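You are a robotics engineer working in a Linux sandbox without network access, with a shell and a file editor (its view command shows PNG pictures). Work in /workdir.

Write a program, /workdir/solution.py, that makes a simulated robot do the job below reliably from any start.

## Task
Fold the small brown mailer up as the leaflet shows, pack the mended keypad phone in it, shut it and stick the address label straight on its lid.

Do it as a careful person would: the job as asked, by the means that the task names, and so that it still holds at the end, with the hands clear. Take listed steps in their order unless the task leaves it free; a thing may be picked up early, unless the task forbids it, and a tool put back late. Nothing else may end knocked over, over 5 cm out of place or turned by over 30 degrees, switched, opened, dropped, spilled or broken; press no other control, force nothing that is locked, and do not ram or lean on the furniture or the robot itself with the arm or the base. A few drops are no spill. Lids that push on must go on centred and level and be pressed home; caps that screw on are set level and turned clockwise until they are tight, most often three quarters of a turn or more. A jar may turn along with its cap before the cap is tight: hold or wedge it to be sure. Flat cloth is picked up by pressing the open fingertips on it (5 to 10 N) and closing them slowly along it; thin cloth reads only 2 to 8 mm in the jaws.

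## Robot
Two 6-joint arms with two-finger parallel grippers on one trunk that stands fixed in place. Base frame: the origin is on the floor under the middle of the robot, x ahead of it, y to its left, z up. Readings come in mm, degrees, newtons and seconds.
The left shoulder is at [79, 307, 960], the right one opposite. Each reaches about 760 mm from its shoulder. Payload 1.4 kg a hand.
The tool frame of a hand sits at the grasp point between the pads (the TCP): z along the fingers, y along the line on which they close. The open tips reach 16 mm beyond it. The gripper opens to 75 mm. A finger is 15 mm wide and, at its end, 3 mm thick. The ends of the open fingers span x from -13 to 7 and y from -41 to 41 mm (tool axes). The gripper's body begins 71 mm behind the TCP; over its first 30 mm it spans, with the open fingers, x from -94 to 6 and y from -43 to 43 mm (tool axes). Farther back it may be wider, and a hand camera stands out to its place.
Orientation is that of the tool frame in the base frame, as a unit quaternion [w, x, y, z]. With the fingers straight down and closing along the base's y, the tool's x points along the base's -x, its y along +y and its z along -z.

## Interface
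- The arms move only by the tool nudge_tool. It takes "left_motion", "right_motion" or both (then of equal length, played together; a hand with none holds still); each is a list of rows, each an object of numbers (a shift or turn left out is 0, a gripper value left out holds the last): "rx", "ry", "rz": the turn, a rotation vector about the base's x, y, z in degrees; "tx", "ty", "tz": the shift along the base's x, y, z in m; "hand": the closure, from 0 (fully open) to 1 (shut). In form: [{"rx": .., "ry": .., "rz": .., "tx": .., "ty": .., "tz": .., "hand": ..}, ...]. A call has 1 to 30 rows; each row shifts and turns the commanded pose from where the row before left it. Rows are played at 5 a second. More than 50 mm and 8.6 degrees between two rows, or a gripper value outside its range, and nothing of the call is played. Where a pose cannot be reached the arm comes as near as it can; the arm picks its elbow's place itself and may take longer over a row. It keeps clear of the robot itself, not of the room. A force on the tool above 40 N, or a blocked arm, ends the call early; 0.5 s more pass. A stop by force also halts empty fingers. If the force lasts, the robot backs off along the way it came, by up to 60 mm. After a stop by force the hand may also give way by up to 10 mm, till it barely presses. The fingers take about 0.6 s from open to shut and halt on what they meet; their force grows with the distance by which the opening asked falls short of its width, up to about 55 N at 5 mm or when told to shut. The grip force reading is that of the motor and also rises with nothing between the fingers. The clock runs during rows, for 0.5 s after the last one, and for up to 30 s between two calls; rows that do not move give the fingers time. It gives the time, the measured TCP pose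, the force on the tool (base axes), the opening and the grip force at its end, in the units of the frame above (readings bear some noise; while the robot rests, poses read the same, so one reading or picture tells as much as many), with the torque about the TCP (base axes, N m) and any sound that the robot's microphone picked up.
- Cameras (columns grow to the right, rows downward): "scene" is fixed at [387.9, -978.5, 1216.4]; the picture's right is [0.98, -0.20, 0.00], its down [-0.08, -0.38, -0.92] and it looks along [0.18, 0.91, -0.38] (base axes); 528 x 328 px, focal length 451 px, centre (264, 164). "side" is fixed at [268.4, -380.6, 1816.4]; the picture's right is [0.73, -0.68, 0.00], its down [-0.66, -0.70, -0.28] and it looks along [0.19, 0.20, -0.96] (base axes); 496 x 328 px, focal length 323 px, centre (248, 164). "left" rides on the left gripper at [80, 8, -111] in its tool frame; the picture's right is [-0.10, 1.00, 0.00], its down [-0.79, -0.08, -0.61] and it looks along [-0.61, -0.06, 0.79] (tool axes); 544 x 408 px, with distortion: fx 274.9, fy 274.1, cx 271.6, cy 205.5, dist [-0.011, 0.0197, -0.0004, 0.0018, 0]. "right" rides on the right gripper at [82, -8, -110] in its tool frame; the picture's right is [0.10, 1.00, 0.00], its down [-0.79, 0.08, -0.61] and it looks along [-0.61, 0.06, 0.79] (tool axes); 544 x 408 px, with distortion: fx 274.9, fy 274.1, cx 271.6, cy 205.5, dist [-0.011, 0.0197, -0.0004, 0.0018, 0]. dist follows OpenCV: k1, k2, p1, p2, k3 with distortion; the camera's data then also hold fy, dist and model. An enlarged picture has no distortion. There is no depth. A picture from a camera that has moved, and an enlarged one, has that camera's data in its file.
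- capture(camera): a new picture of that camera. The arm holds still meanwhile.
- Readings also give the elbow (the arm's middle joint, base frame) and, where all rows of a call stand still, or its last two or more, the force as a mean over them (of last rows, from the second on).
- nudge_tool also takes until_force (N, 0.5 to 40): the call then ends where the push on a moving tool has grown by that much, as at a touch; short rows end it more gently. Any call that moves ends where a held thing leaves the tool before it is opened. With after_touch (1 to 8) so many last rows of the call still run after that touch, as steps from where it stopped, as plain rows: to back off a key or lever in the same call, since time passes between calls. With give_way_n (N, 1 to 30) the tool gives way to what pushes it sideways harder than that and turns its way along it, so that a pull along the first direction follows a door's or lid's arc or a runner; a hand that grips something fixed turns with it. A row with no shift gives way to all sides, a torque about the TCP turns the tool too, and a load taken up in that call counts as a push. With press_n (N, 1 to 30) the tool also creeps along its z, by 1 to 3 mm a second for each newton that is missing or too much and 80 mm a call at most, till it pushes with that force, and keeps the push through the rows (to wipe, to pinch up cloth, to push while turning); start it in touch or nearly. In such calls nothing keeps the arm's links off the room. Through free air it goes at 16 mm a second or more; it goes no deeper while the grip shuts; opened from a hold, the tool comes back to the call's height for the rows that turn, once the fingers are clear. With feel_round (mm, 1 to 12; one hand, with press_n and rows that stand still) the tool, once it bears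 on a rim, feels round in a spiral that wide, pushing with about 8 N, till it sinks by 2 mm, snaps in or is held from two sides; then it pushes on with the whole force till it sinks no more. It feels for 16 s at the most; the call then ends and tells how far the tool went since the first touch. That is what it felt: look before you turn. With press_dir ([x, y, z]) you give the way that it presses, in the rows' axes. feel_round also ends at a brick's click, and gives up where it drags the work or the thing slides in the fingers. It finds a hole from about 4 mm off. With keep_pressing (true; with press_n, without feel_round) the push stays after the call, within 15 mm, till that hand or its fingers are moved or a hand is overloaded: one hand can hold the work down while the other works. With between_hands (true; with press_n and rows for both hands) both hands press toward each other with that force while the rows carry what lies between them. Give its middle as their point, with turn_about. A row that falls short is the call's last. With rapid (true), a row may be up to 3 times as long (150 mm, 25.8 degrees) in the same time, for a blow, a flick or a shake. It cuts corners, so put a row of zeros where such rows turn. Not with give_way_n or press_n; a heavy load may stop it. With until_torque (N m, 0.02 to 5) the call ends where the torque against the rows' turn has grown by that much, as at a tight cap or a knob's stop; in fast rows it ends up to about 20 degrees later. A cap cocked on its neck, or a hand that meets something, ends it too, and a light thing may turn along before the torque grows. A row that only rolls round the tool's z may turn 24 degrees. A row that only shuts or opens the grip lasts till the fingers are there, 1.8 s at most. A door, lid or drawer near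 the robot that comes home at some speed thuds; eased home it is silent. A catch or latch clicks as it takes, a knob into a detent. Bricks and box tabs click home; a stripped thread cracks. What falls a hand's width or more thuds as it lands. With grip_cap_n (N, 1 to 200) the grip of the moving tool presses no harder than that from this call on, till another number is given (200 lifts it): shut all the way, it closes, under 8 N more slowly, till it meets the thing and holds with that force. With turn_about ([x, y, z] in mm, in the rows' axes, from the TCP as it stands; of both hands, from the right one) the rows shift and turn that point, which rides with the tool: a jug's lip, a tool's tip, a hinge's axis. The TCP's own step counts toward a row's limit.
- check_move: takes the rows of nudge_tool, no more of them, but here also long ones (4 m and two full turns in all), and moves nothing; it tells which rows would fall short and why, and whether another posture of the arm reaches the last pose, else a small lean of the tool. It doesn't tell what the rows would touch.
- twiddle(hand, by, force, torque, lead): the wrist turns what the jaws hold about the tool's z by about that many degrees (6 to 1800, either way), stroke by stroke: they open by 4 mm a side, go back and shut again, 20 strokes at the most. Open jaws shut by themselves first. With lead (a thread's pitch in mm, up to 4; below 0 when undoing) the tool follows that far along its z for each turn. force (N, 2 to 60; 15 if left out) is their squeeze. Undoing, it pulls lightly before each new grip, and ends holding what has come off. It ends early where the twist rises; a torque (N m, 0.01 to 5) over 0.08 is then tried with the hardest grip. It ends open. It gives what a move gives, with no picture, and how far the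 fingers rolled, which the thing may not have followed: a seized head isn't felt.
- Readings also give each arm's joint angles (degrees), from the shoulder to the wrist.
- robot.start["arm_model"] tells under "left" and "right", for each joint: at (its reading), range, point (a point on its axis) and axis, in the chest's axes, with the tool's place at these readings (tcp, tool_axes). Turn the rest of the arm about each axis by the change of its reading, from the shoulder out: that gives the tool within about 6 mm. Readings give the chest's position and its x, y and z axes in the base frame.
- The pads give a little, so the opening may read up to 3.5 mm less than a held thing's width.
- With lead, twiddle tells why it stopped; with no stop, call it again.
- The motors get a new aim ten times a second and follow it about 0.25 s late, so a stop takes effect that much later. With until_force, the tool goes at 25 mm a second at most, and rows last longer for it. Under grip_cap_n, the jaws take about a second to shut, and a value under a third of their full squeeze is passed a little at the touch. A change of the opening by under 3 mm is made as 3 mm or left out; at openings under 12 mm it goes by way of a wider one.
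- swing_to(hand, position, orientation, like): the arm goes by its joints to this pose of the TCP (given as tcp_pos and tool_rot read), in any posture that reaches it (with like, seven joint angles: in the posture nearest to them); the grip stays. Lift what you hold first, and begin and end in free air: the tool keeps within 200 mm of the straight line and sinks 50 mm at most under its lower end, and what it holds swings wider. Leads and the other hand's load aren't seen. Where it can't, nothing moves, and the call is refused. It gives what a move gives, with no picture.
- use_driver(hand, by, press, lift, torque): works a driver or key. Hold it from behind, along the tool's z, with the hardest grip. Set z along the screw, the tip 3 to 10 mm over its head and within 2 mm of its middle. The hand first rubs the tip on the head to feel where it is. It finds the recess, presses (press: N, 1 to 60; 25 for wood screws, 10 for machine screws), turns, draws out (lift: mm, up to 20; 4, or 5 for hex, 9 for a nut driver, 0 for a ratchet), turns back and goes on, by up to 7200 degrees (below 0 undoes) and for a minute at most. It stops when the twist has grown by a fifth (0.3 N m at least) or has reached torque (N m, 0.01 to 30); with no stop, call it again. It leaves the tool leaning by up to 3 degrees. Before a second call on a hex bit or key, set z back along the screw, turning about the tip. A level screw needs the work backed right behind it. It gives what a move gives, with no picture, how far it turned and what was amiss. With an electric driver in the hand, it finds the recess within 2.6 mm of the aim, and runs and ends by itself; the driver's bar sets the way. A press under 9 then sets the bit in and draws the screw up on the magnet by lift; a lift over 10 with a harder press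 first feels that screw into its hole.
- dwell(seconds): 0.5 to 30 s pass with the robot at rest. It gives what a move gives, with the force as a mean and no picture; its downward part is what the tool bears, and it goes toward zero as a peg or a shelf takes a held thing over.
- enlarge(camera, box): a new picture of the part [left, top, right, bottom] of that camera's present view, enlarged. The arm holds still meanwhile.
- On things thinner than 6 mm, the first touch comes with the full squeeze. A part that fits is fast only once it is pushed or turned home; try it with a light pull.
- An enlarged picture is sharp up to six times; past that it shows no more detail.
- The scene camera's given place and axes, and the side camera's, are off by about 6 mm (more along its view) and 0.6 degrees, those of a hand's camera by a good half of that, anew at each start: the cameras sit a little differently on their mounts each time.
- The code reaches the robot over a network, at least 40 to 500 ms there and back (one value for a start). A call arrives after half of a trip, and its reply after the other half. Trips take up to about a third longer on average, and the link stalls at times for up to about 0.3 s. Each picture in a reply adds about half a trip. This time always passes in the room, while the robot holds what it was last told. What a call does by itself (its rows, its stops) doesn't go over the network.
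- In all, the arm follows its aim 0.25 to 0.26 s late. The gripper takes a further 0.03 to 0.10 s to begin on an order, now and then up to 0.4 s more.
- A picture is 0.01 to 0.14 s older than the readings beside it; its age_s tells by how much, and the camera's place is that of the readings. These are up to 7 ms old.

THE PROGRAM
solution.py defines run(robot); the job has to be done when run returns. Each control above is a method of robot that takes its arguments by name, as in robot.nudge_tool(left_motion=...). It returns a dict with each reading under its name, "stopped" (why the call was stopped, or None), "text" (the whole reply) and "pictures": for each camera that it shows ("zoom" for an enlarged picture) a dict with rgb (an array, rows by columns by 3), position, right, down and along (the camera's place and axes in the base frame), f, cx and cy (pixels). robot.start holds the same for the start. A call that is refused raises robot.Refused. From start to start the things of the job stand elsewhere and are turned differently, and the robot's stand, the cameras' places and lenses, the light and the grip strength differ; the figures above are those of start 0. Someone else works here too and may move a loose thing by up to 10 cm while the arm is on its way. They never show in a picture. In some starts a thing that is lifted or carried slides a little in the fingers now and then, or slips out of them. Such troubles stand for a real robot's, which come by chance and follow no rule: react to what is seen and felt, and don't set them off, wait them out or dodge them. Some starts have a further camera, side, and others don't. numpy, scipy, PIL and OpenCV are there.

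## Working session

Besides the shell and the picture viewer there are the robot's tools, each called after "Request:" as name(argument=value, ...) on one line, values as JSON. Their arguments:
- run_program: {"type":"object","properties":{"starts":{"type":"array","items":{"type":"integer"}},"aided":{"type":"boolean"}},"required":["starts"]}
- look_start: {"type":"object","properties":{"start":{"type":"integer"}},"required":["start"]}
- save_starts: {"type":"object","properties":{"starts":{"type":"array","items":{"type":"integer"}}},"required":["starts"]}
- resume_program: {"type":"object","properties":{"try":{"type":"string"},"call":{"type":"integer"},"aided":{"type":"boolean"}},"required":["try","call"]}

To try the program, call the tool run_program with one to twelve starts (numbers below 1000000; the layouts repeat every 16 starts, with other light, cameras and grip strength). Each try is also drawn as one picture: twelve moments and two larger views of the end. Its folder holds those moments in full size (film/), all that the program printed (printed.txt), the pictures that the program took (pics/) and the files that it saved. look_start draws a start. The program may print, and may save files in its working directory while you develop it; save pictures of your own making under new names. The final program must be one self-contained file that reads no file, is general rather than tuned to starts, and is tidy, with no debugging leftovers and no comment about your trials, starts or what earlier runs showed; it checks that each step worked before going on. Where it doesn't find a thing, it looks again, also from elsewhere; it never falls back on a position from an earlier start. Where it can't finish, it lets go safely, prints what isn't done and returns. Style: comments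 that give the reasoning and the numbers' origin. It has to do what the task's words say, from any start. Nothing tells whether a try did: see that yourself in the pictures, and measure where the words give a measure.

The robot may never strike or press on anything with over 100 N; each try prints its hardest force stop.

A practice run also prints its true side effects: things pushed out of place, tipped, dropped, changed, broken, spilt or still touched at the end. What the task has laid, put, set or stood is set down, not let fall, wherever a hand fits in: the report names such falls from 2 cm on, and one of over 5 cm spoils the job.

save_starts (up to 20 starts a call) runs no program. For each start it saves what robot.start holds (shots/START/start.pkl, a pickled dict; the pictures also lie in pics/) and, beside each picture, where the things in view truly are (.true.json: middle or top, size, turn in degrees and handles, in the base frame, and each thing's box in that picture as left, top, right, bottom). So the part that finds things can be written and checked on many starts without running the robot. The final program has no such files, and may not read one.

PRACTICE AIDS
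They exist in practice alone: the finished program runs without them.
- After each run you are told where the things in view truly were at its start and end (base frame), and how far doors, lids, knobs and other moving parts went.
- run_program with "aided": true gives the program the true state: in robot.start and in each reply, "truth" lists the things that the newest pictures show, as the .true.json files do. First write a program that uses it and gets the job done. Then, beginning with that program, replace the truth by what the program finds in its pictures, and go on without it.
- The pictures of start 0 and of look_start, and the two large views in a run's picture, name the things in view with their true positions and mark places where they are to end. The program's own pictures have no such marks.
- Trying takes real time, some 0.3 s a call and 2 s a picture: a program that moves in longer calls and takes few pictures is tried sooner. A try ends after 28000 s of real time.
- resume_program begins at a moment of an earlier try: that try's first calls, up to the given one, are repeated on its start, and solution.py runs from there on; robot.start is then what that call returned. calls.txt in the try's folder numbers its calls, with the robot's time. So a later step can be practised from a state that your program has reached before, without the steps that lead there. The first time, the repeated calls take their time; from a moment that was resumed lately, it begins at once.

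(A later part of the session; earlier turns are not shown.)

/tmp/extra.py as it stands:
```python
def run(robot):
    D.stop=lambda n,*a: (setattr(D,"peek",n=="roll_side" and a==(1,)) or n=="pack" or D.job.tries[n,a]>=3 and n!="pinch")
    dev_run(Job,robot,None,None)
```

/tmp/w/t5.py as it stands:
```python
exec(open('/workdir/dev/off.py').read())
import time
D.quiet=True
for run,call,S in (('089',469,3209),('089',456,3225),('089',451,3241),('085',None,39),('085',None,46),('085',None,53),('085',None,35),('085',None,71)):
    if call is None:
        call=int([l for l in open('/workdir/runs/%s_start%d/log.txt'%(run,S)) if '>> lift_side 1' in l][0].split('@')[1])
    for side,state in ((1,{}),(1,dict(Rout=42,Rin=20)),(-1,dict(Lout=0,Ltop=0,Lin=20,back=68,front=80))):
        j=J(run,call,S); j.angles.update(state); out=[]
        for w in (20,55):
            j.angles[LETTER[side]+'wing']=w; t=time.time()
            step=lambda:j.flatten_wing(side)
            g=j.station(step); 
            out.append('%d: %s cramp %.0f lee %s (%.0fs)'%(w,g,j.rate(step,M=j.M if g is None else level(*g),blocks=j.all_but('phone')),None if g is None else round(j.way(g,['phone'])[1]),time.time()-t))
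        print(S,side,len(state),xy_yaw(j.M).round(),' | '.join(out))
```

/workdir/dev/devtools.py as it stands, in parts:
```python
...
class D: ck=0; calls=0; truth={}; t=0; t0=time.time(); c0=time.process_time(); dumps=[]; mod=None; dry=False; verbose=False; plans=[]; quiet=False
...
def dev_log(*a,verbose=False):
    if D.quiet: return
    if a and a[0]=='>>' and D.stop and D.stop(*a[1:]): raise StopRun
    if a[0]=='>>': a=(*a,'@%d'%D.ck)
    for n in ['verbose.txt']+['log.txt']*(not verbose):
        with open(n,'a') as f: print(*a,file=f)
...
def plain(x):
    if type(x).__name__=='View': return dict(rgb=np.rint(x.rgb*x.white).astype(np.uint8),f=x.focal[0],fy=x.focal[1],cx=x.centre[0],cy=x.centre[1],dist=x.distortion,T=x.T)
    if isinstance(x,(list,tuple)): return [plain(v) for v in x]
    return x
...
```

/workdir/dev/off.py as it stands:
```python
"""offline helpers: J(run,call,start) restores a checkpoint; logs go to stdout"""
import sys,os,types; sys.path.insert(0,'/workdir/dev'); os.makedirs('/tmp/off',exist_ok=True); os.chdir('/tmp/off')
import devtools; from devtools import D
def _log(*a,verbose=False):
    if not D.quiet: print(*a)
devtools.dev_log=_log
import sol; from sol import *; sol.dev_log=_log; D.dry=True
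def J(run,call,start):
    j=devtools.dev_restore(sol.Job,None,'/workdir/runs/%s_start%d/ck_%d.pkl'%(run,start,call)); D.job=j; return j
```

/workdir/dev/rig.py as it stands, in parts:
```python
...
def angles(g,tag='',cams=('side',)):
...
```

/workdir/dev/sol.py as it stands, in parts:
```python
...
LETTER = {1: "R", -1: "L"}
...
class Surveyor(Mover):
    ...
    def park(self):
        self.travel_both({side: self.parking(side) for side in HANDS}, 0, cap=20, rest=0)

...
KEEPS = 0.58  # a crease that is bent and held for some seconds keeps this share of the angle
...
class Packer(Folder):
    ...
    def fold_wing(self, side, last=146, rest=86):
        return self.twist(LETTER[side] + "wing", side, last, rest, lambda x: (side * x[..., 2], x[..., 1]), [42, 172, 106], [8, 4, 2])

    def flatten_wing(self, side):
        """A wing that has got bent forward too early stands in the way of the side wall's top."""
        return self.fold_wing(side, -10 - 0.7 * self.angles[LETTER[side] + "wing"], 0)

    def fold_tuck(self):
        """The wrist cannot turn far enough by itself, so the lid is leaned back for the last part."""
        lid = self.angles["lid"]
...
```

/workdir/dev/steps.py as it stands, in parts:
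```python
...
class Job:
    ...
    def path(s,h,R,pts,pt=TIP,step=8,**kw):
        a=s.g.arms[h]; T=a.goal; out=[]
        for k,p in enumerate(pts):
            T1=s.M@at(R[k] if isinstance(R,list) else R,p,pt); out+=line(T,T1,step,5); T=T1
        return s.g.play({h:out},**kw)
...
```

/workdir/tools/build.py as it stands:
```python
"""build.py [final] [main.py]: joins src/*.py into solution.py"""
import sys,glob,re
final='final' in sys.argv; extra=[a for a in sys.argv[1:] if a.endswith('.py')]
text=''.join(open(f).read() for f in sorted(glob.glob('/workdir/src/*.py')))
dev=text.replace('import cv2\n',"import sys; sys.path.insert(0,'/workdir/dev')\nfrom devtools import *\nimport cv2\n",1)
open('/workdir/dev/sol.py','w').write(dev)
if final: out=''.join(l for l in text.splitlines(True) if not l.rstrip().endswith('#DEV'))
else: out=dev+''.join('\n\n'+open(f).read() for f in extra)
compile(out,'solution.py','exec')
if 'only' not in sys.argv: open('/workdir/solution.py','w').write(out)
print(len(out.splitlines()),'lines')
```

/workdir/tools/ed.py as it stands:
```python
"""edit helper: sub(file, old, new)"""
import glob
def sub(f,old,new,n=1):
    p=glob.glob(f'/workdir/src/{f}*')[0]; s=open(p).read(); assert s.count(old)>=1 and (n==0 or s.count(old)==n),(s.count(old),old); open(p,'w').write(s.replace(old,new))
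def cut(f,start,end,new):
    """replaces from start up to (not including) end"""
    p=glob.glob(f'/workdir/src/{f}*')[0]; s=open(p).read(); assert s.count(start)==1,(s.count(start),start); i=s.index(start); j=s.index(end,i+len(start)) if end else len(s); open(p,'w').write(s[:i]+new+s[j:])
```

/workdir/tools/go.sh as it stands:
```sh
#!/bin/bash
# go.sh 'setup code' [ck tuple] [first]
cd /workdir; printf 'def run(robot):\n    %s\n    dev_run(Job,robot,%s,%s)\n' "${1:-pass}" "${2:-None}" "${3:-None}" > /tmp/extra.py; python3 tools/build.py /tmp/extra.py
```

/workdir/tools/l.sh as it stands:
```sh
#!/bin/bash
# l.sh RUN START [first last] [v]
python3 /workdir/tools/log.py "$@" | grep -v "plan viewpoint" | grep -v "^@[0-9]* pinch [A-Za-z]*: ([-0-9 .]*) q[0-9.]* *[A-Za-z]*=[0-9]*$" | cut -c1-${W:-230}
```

```bash
cd /workdir && cat > /tmp/w/e3.py <<'E'
import sys; sys.path.insert(0,'/workdir/tools')
from ed import *
sub('85','''        """A wing that has got bent forward too early stands in the way of the side wall's top."""
        return self.fold_wing(side, -10 - 0.7 * self.angles[LETTER[side] + "wing"], 0)''','''        """A wing that has got bent forward too early stands in the way of the side wall's top.

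        The wrist bends it back to about -24 degrees at most; by KEEPS, that leaves under 14 of a bend of up to 65.
        """
        return self.fold_wing(side, -24, 0)''')
E
python3 /tmp/w/e3.py; python3 tools/build.py only; sed -i "s/for run,call,S in .*/for run,call,S in (('089',469,3209),('089',456,3225),('085',None,39),('085',None,46),('085',None,35)):/; s/for w in (20,55)/for w in (35,70)/" /tmp/w/t5.py; timeout 570 python3 /tmp/w/t5.py; grep -l flatten_wing runs/0*/log.txt | head; grep -h -A0 'flatten_wing' runs/0*/log.txt | wc -l
```

```text
2689 lines
3209 1 0 [407.  88. -66.] 35: [430 160 -97] cramp 2 lee 20 (9s) | 70: [430 160 -97] cramp 2 lee 20 (9s)
3209 1 2 [407.  88. -66.] 35: [370  70 -82] cramp 4 lee 24 (7s) | 70: [370  70 -82] cramp 4 lee 24 (7s)
3209 -1 5 [407.  88. -66.] 35: [390 130 -52] cramp 0 lee 21 (7s) | 70: [390 130 -52] cramp 0 lee 21 (7s)
3225 1 0 [427.  88. -83.] 35: [ 430  100 -103] cramp 0 lee 19 (8s) | 70: [ 430  100 -103] cramp 0 lee 19 (8s)
3225 1 2 [427.  88. -83.] 35: [370  70 -82] cramp 5 lee 24 (7s) | 70: [370  70 -82] cramp 5 lee 24 (7s)
3225 -1 5 [427.  88. -83.] 35: [430  70 -58] cramp 0 lee 22 (8s) | 70: [430  70 -58] cramp 0 lee 22 (8s)
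39 1 0 [416.   4. -89.] 35: None cramp 2 lee None (1s) | 70: None cramp 2 lee None (1s)
39 1 2 [416.   4. -89.] 35: None cramp 2 lee None (1s) | 70: None cramp 2 lee None (1s)
39 -1 5 [416.   4. -89.] 35: [410  10 -64] cramp 0 lee 44 (7s) | 70: [410  10 -64] cramp 0 lee 44 (7s)
46 1 0 [410.   8. -87.] 35: None cramp 5 lee None (1s) | 70: None cramp 5 lee None (1s)
46 1 2 [410.   8. -87.] 35: None cramp 5 lee None (1s) | 70: None cramp 5 lee None (1s)
46 -1 5 [410.   8. -87.] 35: [410  10 -64] cramp 0 lee 115 (7s) | 70: [410  10 -64] cramp 0 lee 115 (7s)
35 1 0 [402.   6. -89.] 35: None cramp 0 lee None (1s) | 70: None cramp 0 lee None (1s)
35 1 2 [402.   6. -89.] 35: None cramp 0 lee None (1s) | 70: None cramp 0 lee None (1s)
35 -1 5 [402.   6. -89.] 35: [410  10 -64] cramp 0 lee 101 (7s) | 70: [410  10 -64] cramp 0 lee 101 (7s)
runs/071_start9/log.txt
runs/072_start11/log.txt
runs/082_start19/log.txt
runs/082_start34/log.txt
runs/083_start36/log.txt
31
```

```bash
cd /workdir; for R in 071:9 072:11 082:19 082:34 083:36; do W=230 tools/l.sh ${R%:*} ${R#*:} | grep -B1 'flatten_wing' | cut -c1-230 | tail -4; echo; done
```

```text
@782 roll_side -1: plan right feeder -12; FAILED no room for the right hand (feeder); (424 76 -88.) 
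@787 flatten_wing 1: (424 76 -88.) 
@805 flatten_wing 1: (423 77 -88.) 
@823 flatten_wing 1: (423 77 -88.) 

@444 roll_side -1: !left the tool; (403 16 -98.) Lin=77 Lout=52 Ltop=35 Lwing=31 Rfear=77 back=89 front=84 lid=-9
@488 flatten_wing -1: (403 16 -98.) Lwing=26
@505 flatten_wing -1: (402 15 -98.)  END #522 t1010 wall902 cpu35;

@720 shut_lid: (405 -7 -91.) Lbear=88 Lfear=87 Lin=104 Lout=78 Ltop=88 lid=86 tuck=90 <Lout=78(90!)> <Ltop=88(79!)> <Lwing=83(89!)> <Rwing=81(89!)>
@752 flatten_wing -1: plan left bench -171; plan left reach -243; FAILED no room for the left hand (bench); (404 -8 -91.) Rout=93 <Lout=77(90!)> <Ltop=89(79!)> <Lwing=83(89!)> <Rwing=81(89!)>
@757 flatten_wing -1: plan left bench -172; plan left reach -243; FAILED no room for the left hand (bench); (405 -5 -91.) Rout=88 <Lout=80(90!)> <Ltop=89(79!)> <Lwing=83(89!)> <Rwing=81(89!)>
@762 flatten_wing -1: plan left bench -173; plan left reach -243; FAILED no room for the left hand (bench); (404 -7 -91.) Rout=92 <Lout=78(90!)> <Ltop=89(79!)> <Lwing=83(89!)> <Rwing=81(89!)>

@776 flatten_wing -1: plan left bench -171; plan left reach -243; FAILED no room for the left hand (bench); (411 15 -85.) Lbear=11 <Lbear=11(90!)> <Lout=78(90!)> <Ltop=89(79!)> <Lwing=81(89!)> <Rwing=82(89!)>
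@783 fold_ear -1 back: plan left Ltop -10; plan plan_hold right lid -10; (411 17 -85.) Lbear=84 Lin=100 Rout=87 <Lbear=84(90!)> <Lout=78(90!)> <Ltop=89(79!)> <Lwing=81(89!)> <Rwing=82(89!)>
@804 flatten_wing -1: plan left bench -171; plan left reach -243; FAILED no room for the left hand (bench); (411 18 -86.) Ltop=91 <Lbear=83(90!)> <Lout=79(90!)> <Ltop=91(79!)> <Lwing=81(89!)> <Rwing=82(89!)>
@811 flatten_wing -1: plan left bench -171; plan left reach -243; FAILED no room for the left hand (bench); (411 18 -86.)  <Lbear=83(90!)> <Lout=79(90!)> <Ltop=92(79!)> <Lwing=81(89!)> <Rwing=82(89!)>

@333 roll_side -1: plan right reach -22; !left the tool; !click; (416 60 -81.) Lout=90 Rin=23 Rwing=25 back=86 front=86 Lin=0 Lbear=0 Lfear=0
@404 flatten_wing 1: plan right reach -36; station [416.3 59.6 -80.9] inf -> ((2.7), ([410, -50, -94])) 14; way 40; (407 -51 -94.) 
@415 flatten_wing 1: (408 -52 -94.) Rwing=0
```

```bash
cd /workdir && for R in 071_start9 072_start11 083_start36; do echo == $R; awk '/>> flatten_wing/{f=1} />> (lift|roll|pinch|pack)/{f=0} f' runs/$R/verbose.txt | grep -v 'phone seen' | cut -c1-220 | head -12; done; sed -n 70,76p src/85_finishing.py
```

```text
== 071_start9
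>> flatten_wing -1 @481
  plan __init__ left [15 15 30 15 15 30] tuck 11 lid 11 Lwing 16
  plan plan_hold right [20 -4 25 60  0] front 12 Rfear 18 feeder 19
  plan __init__ left [15 15 30 15 15 30] tuck 11 lid 11 Lwing 16
  plan plan_hold right [20 -4 25 60  0] front 12 Rfear 18 feeder 19
  follow -37>-38.6(1.0N e-0 p5) -12>-3.27(1.5N e-5 p6) 13>20.9(0.7N e-4 p7) 35>43.3(0.4N e-5 p3)
   ~ followed #491 [377.  96. -64.] Lbear=92 Lfear=96 Lwing=36 Rfear=98 back=54 front=79 lid=-5
  plan viewpoint left [ 27  55 335] reach 45 trunk 46 front 46
  plan viewpoint right [ 27  55 335] front 16 Rfear 18 other arm 20
[#498 t1035 wall988 cpu35] [364.  97. -64.] Lbear=92 Lfear=96 Lin=22 Lwing=43 Rbear=88 Rfear=98 Rin=23 Rwing=11 back=67 front=79 lid=-5 unseen Rbear Rout Rtop Rin
>> flatten_wing -1 @499
  plan __init__ left [16 15 32 15 14 28] tuck 10 lid 11 Lwing 18
== 072_start11
>> flatten_wing -1 @488
  plan __init__ left [19 17 34 15 14 28] tuck 10 lid 12 Ltop 16
  plan plan_hold right [13 -3 26 72  0] tuck 10 front 10 lid 11
  plan __init__ left [19 17 34 15 14 28] tuck 10 lid 12 Ltop 16
  plan plan_hold right [13 -3 26 72  0] tuck 10 front 10 lid 11
  follow -11.1>-2.85(1.0N e-4 p2) 13.9>15.5(0.6N e-1 p2) 35>37(0.8N e-1 p1)
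   ~ followed #497 [402.  21. -97.] Lbear=82 Lfear=84 Lin=77 Ltop=35 Lwing=27 Rbear=84 Rfear=77 back=72 front=84 lid=-9
  plan viewpoint left [ 27  55 335] front 21 Lfear 21 trunk 46
  plan viewpoint right [ 27  55 335] other arm 23 Rfear 29 front 31
[#504 t969 wall874 cpu34] [403.  16. -98.] Lbear=82 Lfear=84 Lin=77 Lout=52 Ltop=35 Lwing=26 Rbear=84 Rfear=77 Rin=29 back=89 front=84 lid=-9 unseen back Rout Rtop Rin
>> flatten_wing -1 @505
  plan __init__ left [19 15 32 15 16 28] tuck 10 lid 12 Ltop 16
== 083_start36
>> flatten_wing 1 @404
  plan __init__ right [ 34 171 106] reach -36 tuck 7 lid 9
  plan __init__ right [ 34 169 106] reach -15 tuck 7 lid 8
  plan __init__ right [ 34 171 106] reach -31 tuck 7 lid 9
  plan __init__ right [ 34 170 106] reach 0 tuck 7 lid 9
  plan plan_rail left [ 38 -12] reach 6 Lwing 23 tuck 26
  plan __init__ right [ 34 171 106] reach -44 tuck 7 lid 9
  plan __init__ right [ 34 171 106] reach 3 tuck 8 lid 9
  plan plan_rail left [ 38 -12] reach 4 Lwing 23 tuck 26
  plan __init__ right [ 34 171 106] reach -66 tuck 7 lid 9
  plan __init__ right [ 37 171 106] reach 6 tuck 11 lid 11
  plan plan_rail left [ 38 -12] Lwing 23 tuck 25 lid 26
        """The hand comes in from the front: along the lid, it could catch an edge and drag the box away."""
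        return self.carry_phone(self.M @ pose(None, (0, -2, 0)), 12, 75, -30 * self.M[:3, 1])

    def twist(self, name, side, last, rest, grip, like, span, also=lambda u: {}):
        """Clamps a flap of the lid and turns the wrist about its crease, so that the lid itself bears no load.

        grip(x) is the point to clamp; x[0] slants the fingers in the flap's plane.
```

```bash
cd /workdir && cat >> dev/devtools.py <<'E'
def sab3(n,*a):
    "bends a wing forward once, before the last ear"
    job=D.job; D.peek=n=='flatten_wing'
    if n=='fold_ear' and a==(-1,'front') and not hasattr(D,'bent'):
        D.bent=True; first=1 if job.M[1,3]>70 or int(abs(job.phone[0,3])*1000)%2 else -1
        for side in (first,-first):
            step=job.fold_wing(side,92,53)
            try: next(step)
            except Exception as e: dev_log('  no sabotage',side,e); continue
            dev_log('  sabotage',side); list(step); job.park(); break
    return n!='pinch' and job.tries[n,a]>=4 or job.slides[n,a]>=6
E
tools/go.sh 'D.stop=sab3'
```

```text
2694 lines
```

Request:
run_program(starts=[3209,3210,3211,3212,3213], aided=true)

```text
start 3209: the program ran to its end; ended at 1785 s after 765 calls; force stops 0; side effects: none; picture: runs/090_start3209/film.png
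truly, at the start (base frame, mm): small brown mailer middle [444.0, 127.0, 741.0], turned -108.0 degrees; mended keypad phone middle [413.0, 360.0, 748.0], turned -151.0 degrees; small brown mailer inside top [447.0, 126.0, 743.0], turned -108.0 degrees; address label middle [382.0, -178.0, 815.0], turned -95.0 degrees; small brown mailer left front ear middle [406.0, 259.0, 741.0], turned to -0.0 degrees (shut 90.0, open 0.0); small brown mailer right front ear middle [335.0, 44.0, 741.0], turned to -0.0 degrees (shut 90.0, open 0.0); small brown mailer front wall middle [370.0, 152.0, 741.0], turned to 0.0 degrees (shut 90.0, open 0.0); small brown mailer right inner wall middle [390.0, -36.0, 741.0], turned to 0.0 degrees (shut 90.0, open 0.0); small brown mailer right wall top middle [398.0, -10.0, 741.0], turned to 0.0 degrees (shut 90.0, open 0.0); small brown mailer left outer wall middle [480.0, 239.0, 741.0], turned to 0.0 degrees (shut 90.0, open 0.0); small brown mailer left wall top middle [489.0, 265.0, 741.0], turned to 0.0 degrees (shut 90.0, open 0.0); small brown mailer right outer wall middle [407.0, 16.0, 741.0], turned to 0.0 degrees (shut 90.0, open 0.0); small brown mailer left inner wall middle [497.0, 290.0, 741.0], turned to 0.0 degrees (shut 90.0, open 0.0); label feeder middle [420.0, -181.0, 777.0], turned -95.0 degrees; small brown mailer left back ear middle [552.0, 211.0, 741.0], turned to 0.0 degrees (shut 90.0, open 0.0); small brown mailer right back ear middle [481.0, -4.0, 741.0], turned to 0.0 degrees (shut 90.0, open 0.0)
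truly, at the end (base frame, mm): small brown mailer middle [413.0, 10.0, 741.0], turned -85.0 degrees; mended keypad phone middle [410.0, 11.0, 751.0], turned 95.0 degrees; small brown mailer inside top [417.0, 11.0, 743.0], turned -85.0 degrees; address label middle [416.0, -7.0, 789.0], turned -86.0 degrees; label feeder middle [420.0, -181.0, 777.0], turned -95.0 degrees; small brown mailer left wall top middle [406.0, 100.0, 790.0], turned to 78.2 degrees (shut 90.0, open 0.0); small brown mailer right wall top middle [420.0, -80.0, 790.0], turned to 80.2 degrees (shut 90.0, open 0.0); small brown mailer left front ear middle [375.0, 98.0, 765.0], turned to 89.5 degrees (shut 90.0, open 0.0); small brown mailer left outer wall middle [406.0, 103.0, 766.0], turned to 89.5 degrees (shut 90.0, open 0.0); small brown mailer right front ear middle [389.0, -82.0, 765.0], turned to 89.5 degrees (shut 90.0, open 0.0); small brown mailer left inner wall middle [406.0, 96.0, 767.0], turned to 100.7 degrees (shut 90.0, open 0.0); small brown mailer left lid wing middle [406.0, 92.0, 770.0], turned to 88.7 degrees (shut 90.0, open 0.0); small brown mailer right outer wall middle [421.0, -83.0, 766.0], turned to 89.5 degrees (shut 90.0, open 0.0); small brown mailer left back ear middle [436.0, 103.0, 764.0], turned to 89.5 degrees (shut 90.0, open 0.0); small brown mailer right inner wall middle [420.0, -76.0, 767.0], turned to 98.8 degrees (shut 90.0, open 0.0); small brown mailer right lid wing middle [419.0, -72.0, 770.0], turned to 88.7 degrees (shut 90.0, open 0.0)
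truly, parts that move: small brown mailer left front ear turns from 90 (shut) to 0 (open) degrees: -0 at the start, -7.6 to 150.1 on the way, 89.5 at the end; small brown mailer right front ear turns from 90 (shut) to 0 (open) degrees: -0 at the start, -7.6 to 149.5 on the way, 89.5 at the end; small brown mailer front wall turns from 90 (shut) to 0 (open) degrees: 0 at the start, 0 to 138.2 on the way, 89 at the end; small brown mailer right inner wall turns from 90 (shut) to 0 (open) degrees: 0 at the start, -0.1 to 106.7 on the way, 98.8 at the end; small brown mailer right wall top turns from 90 (shut) to 0 (open) degrees: 0 at the start, -0.1 to 98.5 on the way, 80.2 at the end; small brown mailer left outer wall turns from 90 (shut) to 0 (open) degrees: 0 at the start, -0.1 to 90.9 on the way, 89.5 at the end; small brown mailer left wall top turns from 90 (shut) to 0 (open) degrees: 0 at the start, -0.1 to 80.2 on the way, 78.2 at the end; small brown mailer right outer wall turns from 90 (shut) to 0 (open) degrees: 0 at the start, -0.1 to 90.8 on the way, 89.5 at the end
Looking again: the right arm does not reach
Done.

start 3210: the program ran to its end; ended at 1443 s after 617 calls; force stops 0; side effects: none; picture: runs/090_start3210/film.png
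truly, at the start (base frame, mm): small brown mailer middle [401.0, 29.0, 741.0], turned -82.0 degrees; mended keypad phone middle [525.0, 246.0, 748.0], turned -43.0 degrees; small brown mailer inside top [405.0, 29.0, 743.0], turned -82.0 degrees; address label middle [524.0, -251.0, 815.0], turned -97.0 degrees; label feeder middle [562.0, -256.0, 777.0], turned -97.0 degrees; small brown mailer left inner wall middle [376.0, 199.0, 741.0], turned to 0.0 degrees (shut 90.0, open 0.0); small brown mailer right inner wall middle [425.0, -141.0, 741.0], turned to 0.0 degrees (shut 90.0, open 0.0); small brown mailer left wall top middle [380.0, 172.0, 741.0], turned to 0.0 degrees (shut 90.0, open 0.0); small brown mailer right front ear middle [341.0, -94.0, 741.0], turned to -0.0 degrees (shut 90.0, open 0.0); small brown mailer right wall top middle [421.0, -115.0, 741.0], turned to 0.0 degrees (shut 90.0, open 0.0); small brown mailer left outer wall middle [384.0, 145.0, 741.0], turned to 0.0 degrees (shut 90.0, open 0.0); small brown mailer right outer wall middle [417.0, -88.0, 741.0], turned to 0.0 degrees (shut 90.0, open 0.0)
truly, at the end (base frame, mm): small brown mailer middle [401.0, 11.0, 741.0], turned -84.0 degrees; mended keypad phone middle [395.0, 11.0, 751.0], turned -85.0 degrees; small brown mailer inside top [405.0, 11.0, 743.0], turned -84.0 degrees; address label middle [405.0, -9.0, 789.0], turned -85.0 degrees; small brown mailer left wall top middle [393.0, 100.0, 790.0], turned to 77.4 degrees (shut 90.0, open 0.0); small brown mailer right wall top middle [410.0, -79.0, 790.0], turned to 84.8 degrees (shut 90.0, open 0.0); small brown mailer left front ear middle [362.0, 97.0, 765.0], turned to 89.5 degrees (shut 90.0, open 0.0);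 small brown mailer left outer wall middle [392.0, 104.0, 766.0], turned to 89.6 degrees (shut 90.0, open 0.0); small brown mailer right front ear middle [379.0, -82.0, 765.0], turned to 89.4 degrees (shut 90.0, open 0.0); small brown mailer left inner wall middle [393.0, 97.0, 767.0], turned to 101.6 degrees (shut 90.0, open 0.0); small brown mailer left lid wing middle [393.0, 93.0, 770.0], turned to 88.7 degrees (shut 90.0, open 0.0); label feeder middle [562.0, -256.0, 777.0], turned -97.0 degrees; small brown mailer right outer wall middle [410.0, -82.0, 766.0], turned to 89.4 degrees (shut 90.0, open 0.0); small brown mailer left back ear middle [423.0, 103.0, 764.0], turned to 89.5 degrees (shut 90.0, open 0.0); small brown mailer right inner wall middle [410.0, -75.0, 767.0], turned to 94.3 degrees (shut 90.0, open 0.0); small brown mailer right lid wing middle [409.0, -71.0, 770.0], turned to 88.7 degrees (shut 90.0, open 0.0)
truly, parts that move: small brown mailer left inner wall turns from 90 (shut) to 0 (open) degrees: 0 at the start, -0.2 to 126.8 on the way, 101.6 at the end; small brown mailer right inner wall turns from 90 (shut) to 0 (open) degrees: 0 at the start, -0.2 to 110 on the way, 94.3 at the end; small brown mailer left wall top turns from 90 (shut) to 0 (open) degrees: 0 at the start, 0 to 79.3 on the way, 77.4 at the end; small brown mailer right front ear turns from 90 (shut) to 0 (open) degrees: -0 at the start, -2.6 to 148.5 on the way, 89.4 at the end; small brown mailer right wall top turns from 90 (shut) to 0 (open) degrees: 0 at the start, -0.2 to 96.9 on the way, 84.8 at the end; small brown mailer left outer wall turns from 90 (shut) to 0 (open) degrees: 0 at the start, -0.1 to 90.6 on the way, 89.6 at the end; small brown mailer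 right outer wall turns from 90 (shut) to 0 (open) degrees: 0 at the start, -0.2 to 90.6 on the way, 89.4 at the end; small brown mailer left front ear turns from 90 (shut) to 0 (open) degrees: -0 at the start, -2.6 to 150.5 on the way, 89.5 at the end
Done.

start 3211: the program ran to its end; ended at 1414 s after 618 calls; force stops 0; side effects: none; picture: runs/090_start3211/film.png
truly, at the start (base frame, mm): small brown mailer middle [429.0, 66.0, 741.0], turned -172.0 degrees; mended keypad phone middle [463.0, 316.0, 748.0], turned 137.0 degrees; small brown mailer inside top [430.0, 62.0, 743.0], turned -172.0 degrees; address label middle [558.0, -243.0, 815.0], turned -70.0 degrees; small brown mailer front wall middle [419.0, 143.0, 741.0], turned to 0.0 degrees (shut 90.0, open 0.0); small brown mailer right front ear middle [307.0, 127.0, 741.0], turned to -0.0 degrees (shut 90.0, open 0.0); small brown mailer left front ear middle [531.0, 158.0, 741.0], turned to -0.0 degrees (shut 90.0, open 0.0); small brown mailer right outer wall middle [313.0, 50.0, 741.0], turned to -0.0 degrees (shut 90.0, open 0.0); small brown mailer right wall top middle [286.0, 47.0, 741.0], turned to -0.0 degrees (shut 90.0, open 0.0); small brown mailer right inner wall middle [259.0, 43.0, 741.0], turned to -0.0 degrees (shut 90.0, open 0.0); small brown mailer left outer wall middle [546.0, 82.0, 741.0], turned to -0.0 degrees (shut 90.0, open 0.0); small brown mailer back wall middle [440.0, -11.0, 741.0], turned to -0.0 degrees (shut 90.0, open 0.0); small brown mailer left wall top middle [573.0, 86.0, 741.0], turned to 0.0 degrees (shut 90.0, open 0.0); small brown mailer right back ear middle [327.0, -25.0, 741.0], turned to 0.0 degrees (shut 90.0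, open 0.0); small brown mailer left inner wall middle [599.0, 90.0, 741.0], turned to 0.0 degrees (shut 90.0, open 0.0); small brown mailer left back ear middle [552.0, 6.0, 741.0], turned to 0.0 degrees (shut 90.0, open 0.0)
truly, at the end (base frame, mm): small brown mailer middle [413.0, -11.0, 741.0], turned -88.0 degrees; mended keypad phone middle [409.0, -12.0, 751.0], turned 91.0 degrees; small brown mailer inside top [417.0, -11.0, 743.0], turned -88.0 degrees; address label middle [416.0, -30.0, 789.0], turned -88.0 degrees; small brown mailer right wall top middle [416.0, -101.0, 790.0], turned to 80.5 degrees (shut 90.0, open 0.0); small brown mailer right front ear middle [385.0, -103.0, 764.0], turned to 89.5 degrees (shut 90.0, open 0.0); small brown mailer right outer wall middle [416.0, -105.0, 766.0], turned to 89.5 degrees (shut 90.0, open 0.0); small brown mailer left wall top middle [409.0, 79.0, 790.0], turned to 76.9 degrees (shut 90.0, open 0.0); small brown mailer right inner wall middle [416.0, -98.0, 767.0], turned to 98.5 degrees (shut 90.0, open 0.0); small brown mailer right lid wing middle [416.0, -94.0, 770.0], turned to 88.7 degrees (shut 90.0, open 0.0); small brown mailer left front ear middle [378.0, 78.0, 764.0], turned to 89.5 degrees (shut 90.0, open 0.0); small brown mailer left outer wall middle [409.0, 82.0, 766.0], turned to 89.6 degrees (shut 90.0, open 0.0); small brown mailer right back ear middle [447.0, -100.0, 764.0], turned to 89.5 degrees (shut 90.0, open 0.0); small brown mailer left inner wall middle [409.0, 75.0, 767.0], turned to 102.0 degrees (shut 90.0, open 0.0); small brown mailer left lid wing middle [409.0, 71.0, 770.0], turned to 88.7 degrees (shut 90.0, open 0.0); small brown mailer left back ear middle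 [439.0, 80.0, 764.0], turned to 89.5 degrees (shut 90.0, open 0.0)
truly, parts that move: small brown mailer front wall turns from 90 (shut) to 0 (open) degrees: 0 at the start, 0 to 138.1 on the way, 89.3 at the end; small brown mailer right front ear turns from 90 (shut) to 0 (open) degrees: -0 at the start, -7.4 to 145.6 on the way, 89.5 at the end; small brown mailer left front ear turns from 90 (shut) to 0 (open) degrees: -0 at the start, -7.4 to 150.5 on the way, 89.5 at the end; small brown mailer right outer wall turns from 90 (shut) to 0 (open) degrees: -0 at the start, -0.1 to 90.6 on the way, 89.5 at the end; small brown mailer right wall top turns from 90 (shut) to 0 (open) degrees: -0 at the start, -0 to 93.5 on the way, 80.5 at the end; small brown mailer right inner wall turns from 90 (shut) to 0 (open) degrees: -0 at the start, -0 to 106.4 on the way, 98.5 at the end; small brown mailer left outer wall turns from 90 (shut) to 0 (open) degrees: -0 at the start, -0.1 to 90.6 on the way, 89.6 at the end; small brown mailer back wall turns from 90 (shut) to 0 (open) degrees: -0 at the start, -0 to 128.7 on the way, 91.2 at the end
Done.

start 3212: the program ran to its end; ended at 1331 s after 588 calls; force stops 0; side effects: none; picture: runs/090_start3212/film.png
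truly, at the start (base frame, mm): small brown mailer middle [448.0, 25.0, 741.0], turned -177.0 degrees; mended keypad phone middle [474.0, 295.0, 748.0], turned 178.0 degrees; small brown mailer inside top [448.0, 21.0, 743.0], turned -177.0 degrees; address label middle [604.0, -274.0, 815.0], turned -76.0 degrees; small brown mailer right front ear middle [332.0, 96.0, 741.0], turned to -0.0 degrees (shut 90.0, open 0.0); small brown mailer front wall middle [445.0, 102.0, 741.0], turned to 0.0 degrees (shut 90.0, open 0.0); small brown mailer right outer wall middle [331.0, 20.0, 741.0], turned to -0.0 degrees (shut 90.0, open 0.0); small brown mailer right wall top middle [304.0, 18.0, 741.0], turned to -0.0 degrees (shut 90.0, open 0.0); small brown mailer right inner wall middle [277.0, 17.0, 741.0], turned to -0.0 degrees (shut 90.0, open 0.0); small brown mailer left front ear middle [558.0, 106.0, 741.0], turned to -0.0 degrees (shut 90.0, open 0.0); small brown mailer right back ear middle [339.0, -57.0, 741.0], turned to 0.0 degrees (shut 90.0, open 0.0); small brown mailer back wall middle [452.0, -53.0, 741.0], turned to -0.0 degrees (shut 90.0, open 0.0); small brown mailer left outer wall middle [566.0, 30.0, 741.0], turned to -0.0 degrees (shut 90.0, open 0.0); small brown mailer left wall top middle [593.0, 31.0, 741.0], turned to 0.0 degrees (shut 90.0, open 0.0); small brown mailer left inner wall middle [620.0, 32.0, 741.0], turned to 0.0 degrees (shut 90.0, open 0.0); small brown mailer left back ear middle [565.0, -47.0, 741.0], turned to 0.0 degrees (shut 90.0, open 0.0)
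truly, at the end (base frame, mm): small brown mailer middle [411.0, -10.0, 741.0], turned -95.0 degrees; mended keypad phone middle [402.0, -11.0, 751.0], turned 85.0 degrees; small brown mailer inside top [415.0, -10.0, 743.0], turned -95.0 degrees; address label middle [412.0, -27.0, 789.0], turned -96.0 degrees; small brown mailer right wall top middle [403.0, -100.0, 790.0], turned to 82.8 degrees (shut 90.0, open 0.0); small brown mailer right front ear middle [372.0, -97.0, 765.0], turned to 89.5 degrees (shut 90.0, open 0.0); small brown mailer right outer wall middle [403.0, -103.0, 766.0], turned to 89.4 degrees (shut 90.0, open 0.0); small brown mailer left wall top middle [418.0, 80.0, 790.0], turned to 78.5 degrees (shut 90.0, open 0.0); small brown mailer right inner wall middle [403.0, -96.0, 767.0], turned to 96.3 degrees (shut 90.0, open 0.0); small brown mailer left front ear middle [387.0, 83.0, 765.0], turned to 89.5 degrees (shut 90.0, open 0.0); small brown mailer right lid wing middle [404.0, -92.0, 770.0], turned to 88.7 degrees (shut 90.0, open 0.0); small brown mailer right back ear middle [433.0, -102.0, 764.0], turned to 89.5 degrees (shut 90.0, open 0.0); small brown mailer left outer wall middle [419.0, 83.0, 766.0], turned to 89.5 degrees (shut 90.0, open 0.0); small brown mailer left inner wall middle [418.0, 76.0, 767.0], turned to 100.5 degrees (shut 90.0, open 0.0); small brown mailer left lid wing middle [417.0, 72.0, 770.0], turned to 88.7 degrees (shut 90.0, open 0.0); small brown mailer left back ear middle [448.0, 78.0, 764.0], turned to 89.5 degrees (shut 90.0, open 0.0)
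truly, parts that move: small brown mailer right front ear turns from 90 (shut) to 0 (open) degrees: -0 at the start, -17.9 to 142.8 on the way, 89.5 at the end; small brown mailer front wall turns from 90 (shut) to 0 (open) degrees: 0 at the start, -0.1 to 142.6 on the way, 89.2 at the end; small brown mailer right outer wall turns from 90 (shut) to 0 (open) degrees: -0 at the start, -0.1 to 90.8 on the way, 89.4 at the end; small brown mailer right wall top turns from 90 (shut) to 0 (open) degrees: -0 at the start, -0.2 to 99.3 on the way, 82.8 at the end; small brown mailer right inner wall turns from 90 (shut) to 0 (open) degrees: -0 at the start, -0 to 104.6 on the way, 96.3 at the end; small brown mailer left front ear turns from 90 (shut) to 0 (open) degrees: -0 at the start, -17.9 to 148.9 on the way, 89.5 at the end; small brown mailer right back ear turns from 90 (shut) to 0 (open) degrees: 0 at the start, -0.1 to 141.5 on the way, 89.5 at the end; small brown mailer back wall turns from 90 (shut) to 0 (open) degrees: -0 at the start, -0 to 129.2 on the way, 91.3 at the end
Done.

start 3213: the program ran to its end; ended at 1551 s after 645 calls; force stops 0; side effects: none; picture: runs/090_start3213/film.png
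truly, at the start (base frame, mm): small brown mailer middle [326.0, -14.0, 741.0], turned -102.0 degrees; mended keypad phone middle [455.0, 284.0, 748.0], turned 11.0 degrees; small brown mailer inside top [329.0, -15.0, 743.0], turned -102.0 degrees; address label middle [474.0, -252.0, 815.0], turned -106.0 degrees; small brown mailer right inner wall middle [290.0, -182.0, 741.0], turned to 0.0 degrees (shut 90.0, open 0.0); label feeder middle [510.0, -262.0, 777.0], turned -106.0 degrees; small brown mailer right wall top middle [296.0, -156.0, 741.0], turned to 0.0 degrees (shut 90.0, open 0.0); small brown mailer left inner wall middle [361.0, 154.0, 741.0], turned to 0.0 degrees (shut 90.0, open 0.0); small brown mailer right outer wall middle [301.0, -129.0, 741.0], turned to 0.0 degrees (shut 90.0, open 0.0); small brown mailer right back ear middle [377.0, -141.0, 741.0], turned to 0.0 degrees (shut 90.0, open 0.0); small brown mailer left wall top middle [355.0, 128.0, 741.0], turned to 0.0 degrees (shut 90.0, open 0.0); small brown mailer left front ear middle [274.0, 113.0, 741.0], turned to -0.0 degrees (shut 90.0, open 0.0); small brown mailer right front ear middle [227.0, -109.0, 741.0], turned to -0.0 degrees (shut 90.0, open 0.0); small brown mailer right lid wing middle [458.0, -143.0, 741.0], turned to 0.0 degrees (shut 90.0, open 0.0); small brown mailer left outer wall middle [350.0, 101.0, 741.0], turned to -0.0 degrees (shut 90.0, open 0.0)
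truly, at the end (base frame, mm): small brown mailer middle [412.0, 70.0, 741.0], turned -82.0 degrees; mended keypad phone middle [408.0, 69.0, 751.0], turned -83.0 degrees; small brown mailer inside top [416.0, 70.0, 743.0], turned -82.0 degrees; address label middle [415.0, 49.0, 789.0], turned -83.0 degrees; label feeder middle [510.0, -262.0, 777.0], turned -106.0 degrees; small brown mailer left wall top middle [400.0, 159.0, 790.0], turned to 79.8 degrees (shut 90.0, open 0.0); small brown mailer left front ear middle [369.0, 155.0, 765.0], turned to 89.5 degrees (shut 90.0, open 0.0); small brown mailer left outer wall middle [399.0, 162.0, 766.0], turned to 89.5 degrees (shut 90.0, open 0.0); small brown mailer left inner wall middle [400.0, 155.0, 767.0], turned to 99.2 degrees (shut 90.0, open 0.0); small brown mailer left lid wing middle [401.0, 151.0, 770.0], turned to 88.7 degrees (shut 90.0, open 0.0); small brown mailer left back ear middle [430.0, 163.0, 764.0], turned to 89.5 degrees (shut 90.0, open 0.0); small brown mailer right wall top middle [424.0, -20.0, 790.0], turned to 79.4 degrees (shut 90.0, open 0.0); small brown mailer right front ear middle [394.0, -24.0, 765.0], turned to 89.5 degrees (shut 90.0, open 0.0); small brown mailer right outer wall middle [425.0, -23.0, 766.0], turned to 89.5 degrees (shut 90.0, open 0.0); small brown mailer right inner wall middle [424.0, -16.0, 767.0], turned to 99.6 degrees (shut 90.0, open 0.0); small brown mailer lid middle [413.0, 70.0, 787.0], turned to 91.2 degrees (shut 90.0, open 0.0)
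truly, parts that move: small brown mailer right inner wall turns from 90 (shut) to 0 (open) degrees: 0 at the start, 0 to 124.3 on the way, 99.6 at the end; small brown mailer right wall top turns from 90 (shut) to 0 (open) degrees: 0 at the start, -0.1 to 81.3 on the way, 79.4 at the end; small brown mailer left inner wall turns from 90 (shut) to 0 (open) degrees: 0 at the start, 0 to 128.3 on the way, 99.2 at the end; small brown mailer right outer wall turns from 90 (shut) to 0 (open) degrees: 0 at the start, -0.1 to 90.6 on the way, 89.5 at the end; small brown mailer right back ear turns from 90 (shut) to 0 (open) degrees: 0 at the start, 0 to 144.4 on the way, 89.5 at the end; small brown mailer left wall top turns from 90 (shut) to 0 (open) degrees: 0 at the start, -0.1 to 81.8 on the way, 79.8 at the end; small brown mailer left front ear turns from 90 (shut) to 0 (open) degrees: -0 at the start, -6.8 to 145.2 on the way, 89.5 at the end; small brown mailer right front ear turns from 90 (shut) to 0 (open) degrees: -0 at the start, -6.8 to 153.8 on the way, 89.5 at the end
Done.
```

```bash
cd /workdir; for S in 3209 3210 3211 3212 3213; do echo "== $S $(grep -h sabotage runs/090_start$S/log.txt | tr '\n' ' ')"; W=170 tools/l.sh 090 $S | grep 'flatten\|FAILED' ; grep -h 'twisted' runs/090_start$S/verbose.txt | grep -o '[LR]wing=-\?[0-9]*' | tr '\n' ' '; echo; done
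```

```text
== 3209   no sabotage 1 no room for the right hand (reach)   no sabotage -1 no room for the left hand (reach) 
@145 pinch front: plan pinch right reach -20; FAILED the right arm does not reach; (422 116 -74.) front=12 <Lin=24(16!)> <Ltop=-6(0!)> phone found [389.3 415.9 -0.6];

== 3210   no sabotage -1 no room for the left hand (reach)   no sabotage 1 no room for the right hand (reach) 

== 3211   no sabotage -1 no room for the left hand (reach)   no sabotage 1 no room for the right hand (reach) 

== 3212   no sabotage -1 no room for the left hand (reach)   no sabotage 1 no room for the right hand (reach) 

== 3213   no sabotage -1 no room for the left hand (reach)   no sabotage 1 no room for the right hand (reach) 
```

```bash
cd /workdir && cat >> dev/devtools.py <<'E'
def sab4(n,*a):
    "bends each wing forward once, before its side is lifted"
    job=D.job; D.peek=n=='flatten_wing'
    if not hasattr(D,'bent'):
        D.bent=True; plain=type(job).to_do
        def to_do(self):
            for item in plain(self):
                if item[0]=='lift_side': yield 'fold_wing',(item[1][0],92,53),1
                yield item
        type(job).to_do=to_do
    return n=='pack' or n!='pinch' and job.tries[n,a]>=4 or job.slides[n,a]>=6
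E
tools/go.sh 'D.stop=sab4'
```

```text
2694 lines
```

Request:
run_program(starts=[3209,3210], aided=true)

```text
start 3209: the program ran to its end; ended at 1893 s after 799 calls; force stops 1, the hardest at 46 N; side effects: none; picture: runs/091_start3209/film.png
truly, at the start (base frame, mm): small brown mailer middle [444.0, 127.0, 741.0], turned -108.0 degrees; mended keypad phone middle [413.0, 360.0, 748.0], turned -151.0 degrees; small brown mailer inside top [447.0, 126.0, 743.0], turned -108.0 degrees; address label middle [382.0, -178.0, 815.0], turned -95.0 degrees; small brown mailer left front ear middle [406.0, 259.0, 741.0], turned to -0.0 degrees (shut 90.0, open 0.0); small brown mailer right front ear middle [335.0, 44.0, 741.0], turned to -0.0 degrees (shut 90.0, open 0.0); small brown mailer front wall middle [370.0, 152.0, 741.0], turned to 0.0 degrees (shut 90.0, open 0.0); small brown mailer right inner wall middle [390.0, -36.0, 741.0], turned to 0.0 degrees (shut 90.0, open 0.0); small brown mailer right wall top middle [398.0, -10.0, 741.0], turned to 0.0 degrees (shut 90.0, open 0.0); small brown mailer left outer wall middle [480.0, 239.0, 741.0], turned to 0.0 degrees (shut 90.0, open 0.0); small brown mailer left wall top middle [489.0, 265.0, 741.0], turned to 0.0 degrees (shut 90.0, open 0.0); small brown mailer right outer wall middle [407.0, 16.0, 741.0], turned to 0.0 degrees (shut 90.0, open 0.0); small brown mailer left inner wall middle [497.0, 290.0, 741.0], turned to 0.0 degrees (shut 90.0, open 0.0); label feeder middle [420.0, -181.0, 777.0], turned -95.0 degrees; small brown mailer left back ear middle [552.0, 211.0, 741.0], turned to 0.0 degrees (shut 90.0, open 0.0); small brown mailer right back ear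 middle [481.0, -4.0, 741.0], turned to 0.0 degrees (shut 90.0, open 0.0)
truly, at the end (base frame, mm): small brown mailer middle [422.0, 124.0, 741.0], turned -75.0 degrees; mended keypad phone middle [316.0, -5.0, 748.0], turned 90.0 degrees; small brown mailer inside top [426.0, 125.0, 743.0], turned -75.0 degrees; address label middle [382.0, -178.0, 815.0], turned -95.0 degrees; label feeder middle [420.0, -181.0, 777.0], turned -95.0 degrees; small brown mailer left lid wing middle [451.0, 234.0, 843.0], turned to -1.8 degrees (shut 90.0, open 0.0); small brown mailer left wall top middle [400.0, 212.0, 790.0], turned to 77.6 degrees (shut 90.0, open 0.0); small brown mailer left outer wall middle [399.0, 215.0, 766.0], turned to 89.5 degrees (shut 90.0, open 0.0); small brown mailer left front ear middle [370.0, 204.0, 764.0], turned to 89.5 degrees (shut 90.0, open 0.0); small brown mailer left inner wall middle [401.0, 208.0, 767.0], turned to 101.4 degrees (shut 90.0, open 0.0); small brown mailer left back ear middle [430.0, 219.0, 764.0], turned to 89.5 degrees (shut 90.0, open 0.0); small brown mailer tuck flap middle [477.0, 138.0, 915.0], turned to -0.0 degrees (shut 90.0, open 0.0); small brown mailer lid middle [476.0, 138.0, 842.0], turned to -0.3 degrees (shut 90.0, open 0.0); small brown mailer front wall middle [370.0, 111.0, 765.0], turned to 89.4 degrees (shut 90.0, open 0.0); small brown mailer back wall middle [475.0, 138.0, 766.0], turned to 89.4 degrees (shut 90.0, open 0.0); small brown mailer right front ear middle [415.0, 29.0, 764.0], turned to 89.5 degrees (shut 90.0, open 0.0)
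truly, parts that move: small brown mailer left front ear turns from 90 (shut) to 0 (open) degrees: -0 at the start, -12.7 to 151.6 on the way, 89.5 at the end; small brown mailer right front ear turns from 90 (shut) to 0 (open) degrees: -0 at the start, -12.7 to 147.4 on the way, 89.5 at the end; small brown mailer front wall turns from 90 (shut) to 0 (open) degrees: 0 at the start, 0 to 140.6 on the way, 89.4 at the end; small brown mailer right inner wall turns from 90 (shut) to 0 (open) degrees: 0 at the start, 0 to 103.4 on the way, 98.6 at the end; small brown mailer right wall top turns from 90 (shut) to 0 (open) degrees: 0 at the start, -0.1 to 98.7 on the way, 80.4 at the end; small brown mailer left outer wall turns from 90 (shut) to 0 (open) degrees: 0 at the start, -0.5 to 90.7 on the way, 89.5 at the end; small brown mailer left wall top turns from 90 (shut) to 0 (open) degrees: 0 at the start, -0.1 to 79.4 on the way, 77.6 at the end; small brown mailer right outer wall turns from 90 (shut) to 0 (open) degrees: 0 at the start, -0.2 to 90.8 on the way, 89.5 at the end
Looking again: stopped in row 12 (right hand): the force on the tool passed its limit at 46 N
Looking again: the right arm does not reach
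Looking again: the phone is not in the hand
Not done: the phone is not packed, the lid is not shut, the label is not on the lid

start 3210: the program ran to its end; ended at 1357 s after 558 calls; force stops 0; side effects: none; picture: runs/091_start3210/film.png
truly, at the start (base frame, mm): small brown mailer middle [401.0, 29.0, 741.0], turned -82.0 degrees; mended keypad phone middle [525.0, 246.0, 748.0], turned -43.0 degrees; small brown mailer inside top [405.0, 29.0, 743.0], turned -82.0 degrees; address label middle [524.0, -251.0, 815.0], turned -97.0 degrees; label feeder middle [562.0, -256.0, 777.0], turned -97.0 degrees; small brown mailer left inner wall middle [376.0, 199.0, 741.0], turned to 0.0 degrees (shut 90.0, open 0.0); small brown mailer right inner wall middle [425.0, -141.0, 741.0], turned to 0.0 degrees (shut 90.0, open 0.0); small brown mailer left wall top middle [380.0, 172.0, 741.0], turned to 0.0 degrees (shut 90.0, open 0.0); small brown mailer right front ear middle [341.0, -94.0, 741.0], turned to -0.0 degrees (shut 90.0, open 0.0); small brown mailer right wall top middle [421.0, -115.0, 741.0], turned to 0.0 degrees (shut 90.0, open 0.0); small brown mailer left outer wall middle [384.0, 145.0, 741.0], turned to 0.0 degrees (shut 90.0, open 0.0); small brown mailer right outer wall middle [417.0, -88.0, 741.0], turned to 0.0 degrees (shut 90.0, open 0.0)
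truly, at the end (base frame, mm): small brown mailer middle [406.0, 5.0, 741.0], turned -89.0 degrees; mended keypad phone middle [343.0, 313.0, 748.0], turned 0.0 degrees; small brown mailer inside top [410.0, 6.0, 743.0], turned -89.0 degrees; address label middle [524.0, -251.0, 815.0], turned -97.0 degrees; small brown mailer left lid wing middle [461.0, 106.0, 843.0], turned to -5.3 degrees (shut 90.0, open 0.0); small brown mailer right lid wing middle [464.0, -92.0, 843.0], turned to 0.3 degrees (shut 90.0, open 0.0); small brown mailer left wall top middle [404.0, 96.0, 790.0], turned to 78.0 degrees (shut 90.0, open 0.0); small brown mailer right wall top middle [408.0, -85.0, 790.0], turned to 80.4 degrees (shut 90.0, open 0.0); small brown mailer left front ear middle [373.0, 95.0, 764.0], turned to 89.5 degrees (shut 90.0, open 0.0); small brown mailer right front ear middle [377.0, -85.0, 764.0], turned to 89.5 degrees (shut 90.0, open 0.0); small brown mailer left outer wall middle [404.0, 99.0, 766.0], turned to 89.5 degrees (shut 90.0, open 0.0); label feeder middle [562.0, -256.0, 777.0], turned -97.0 degrees; small brown mailer right outer wall middle [408.0, -88.0, 766.0], turned to 89.5 degrees (shut 90.0, open 0.0); small brown mailer left inner wall middle [404.0, 92.0, 767.0], turned to 100.9 degrees (shut 90.0, open 0.0); small brown mailer right inner wall middle [408.0, -81.0, 767.0], turned to 98.6 degrees (shut 90.0, open 0.0); small brown mailer left back ear middle [435.0, 96.0, 764.0], turned to 89.5 degrees (shut 90.0, open 0.0)
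truly, parts that move: small brown mailer left inner wall turns from 90 (shut) to 0 (open) degrees: 0 at the start, -0.1 to 124.3 on the way, 100.9 at the end; small brown mailer right inner wall turns from 90 (shut) to 0 (open) degrees: 0 at the start, 0 to 104.6 on the way, 98.6 at the end; small brown mailer left wall top turns from 90 (shut) to 0 (open) degrees: 0 at the start, 0 to 79.7 on the way, 78 at the end; small brown mailer right front ear turns from 90 (shut) to 0 (open) degrees: -0 at the start, -8 to 148.5 on the way, 89.5 at the end; small brown mailer right wall top turns from 90 (shut) to 0 (open) degrees: 0 at the start, 0 to 99.3 on the way, 80.4 at the end; small brown mailer left outer wall turns from 90 (shut) to 0 (open) degrees: 0 at the start, -0.1 to 90.6 on the way, 89.5 at the end; small brown mailer right outer wall turns from 90 (shut) to 0 (open) degrees: 0 at the start, -0.1 to 90.8 on the way, 89.5 at the end; small brown mailer left front ear turns from 90 (shut) to 0 (open) degrees: -0 at the start, -8 to 148.4 on the way, 89.5 at the end
Not done: the phone is not packed, the lid is not shut, the label is not on the lid
```

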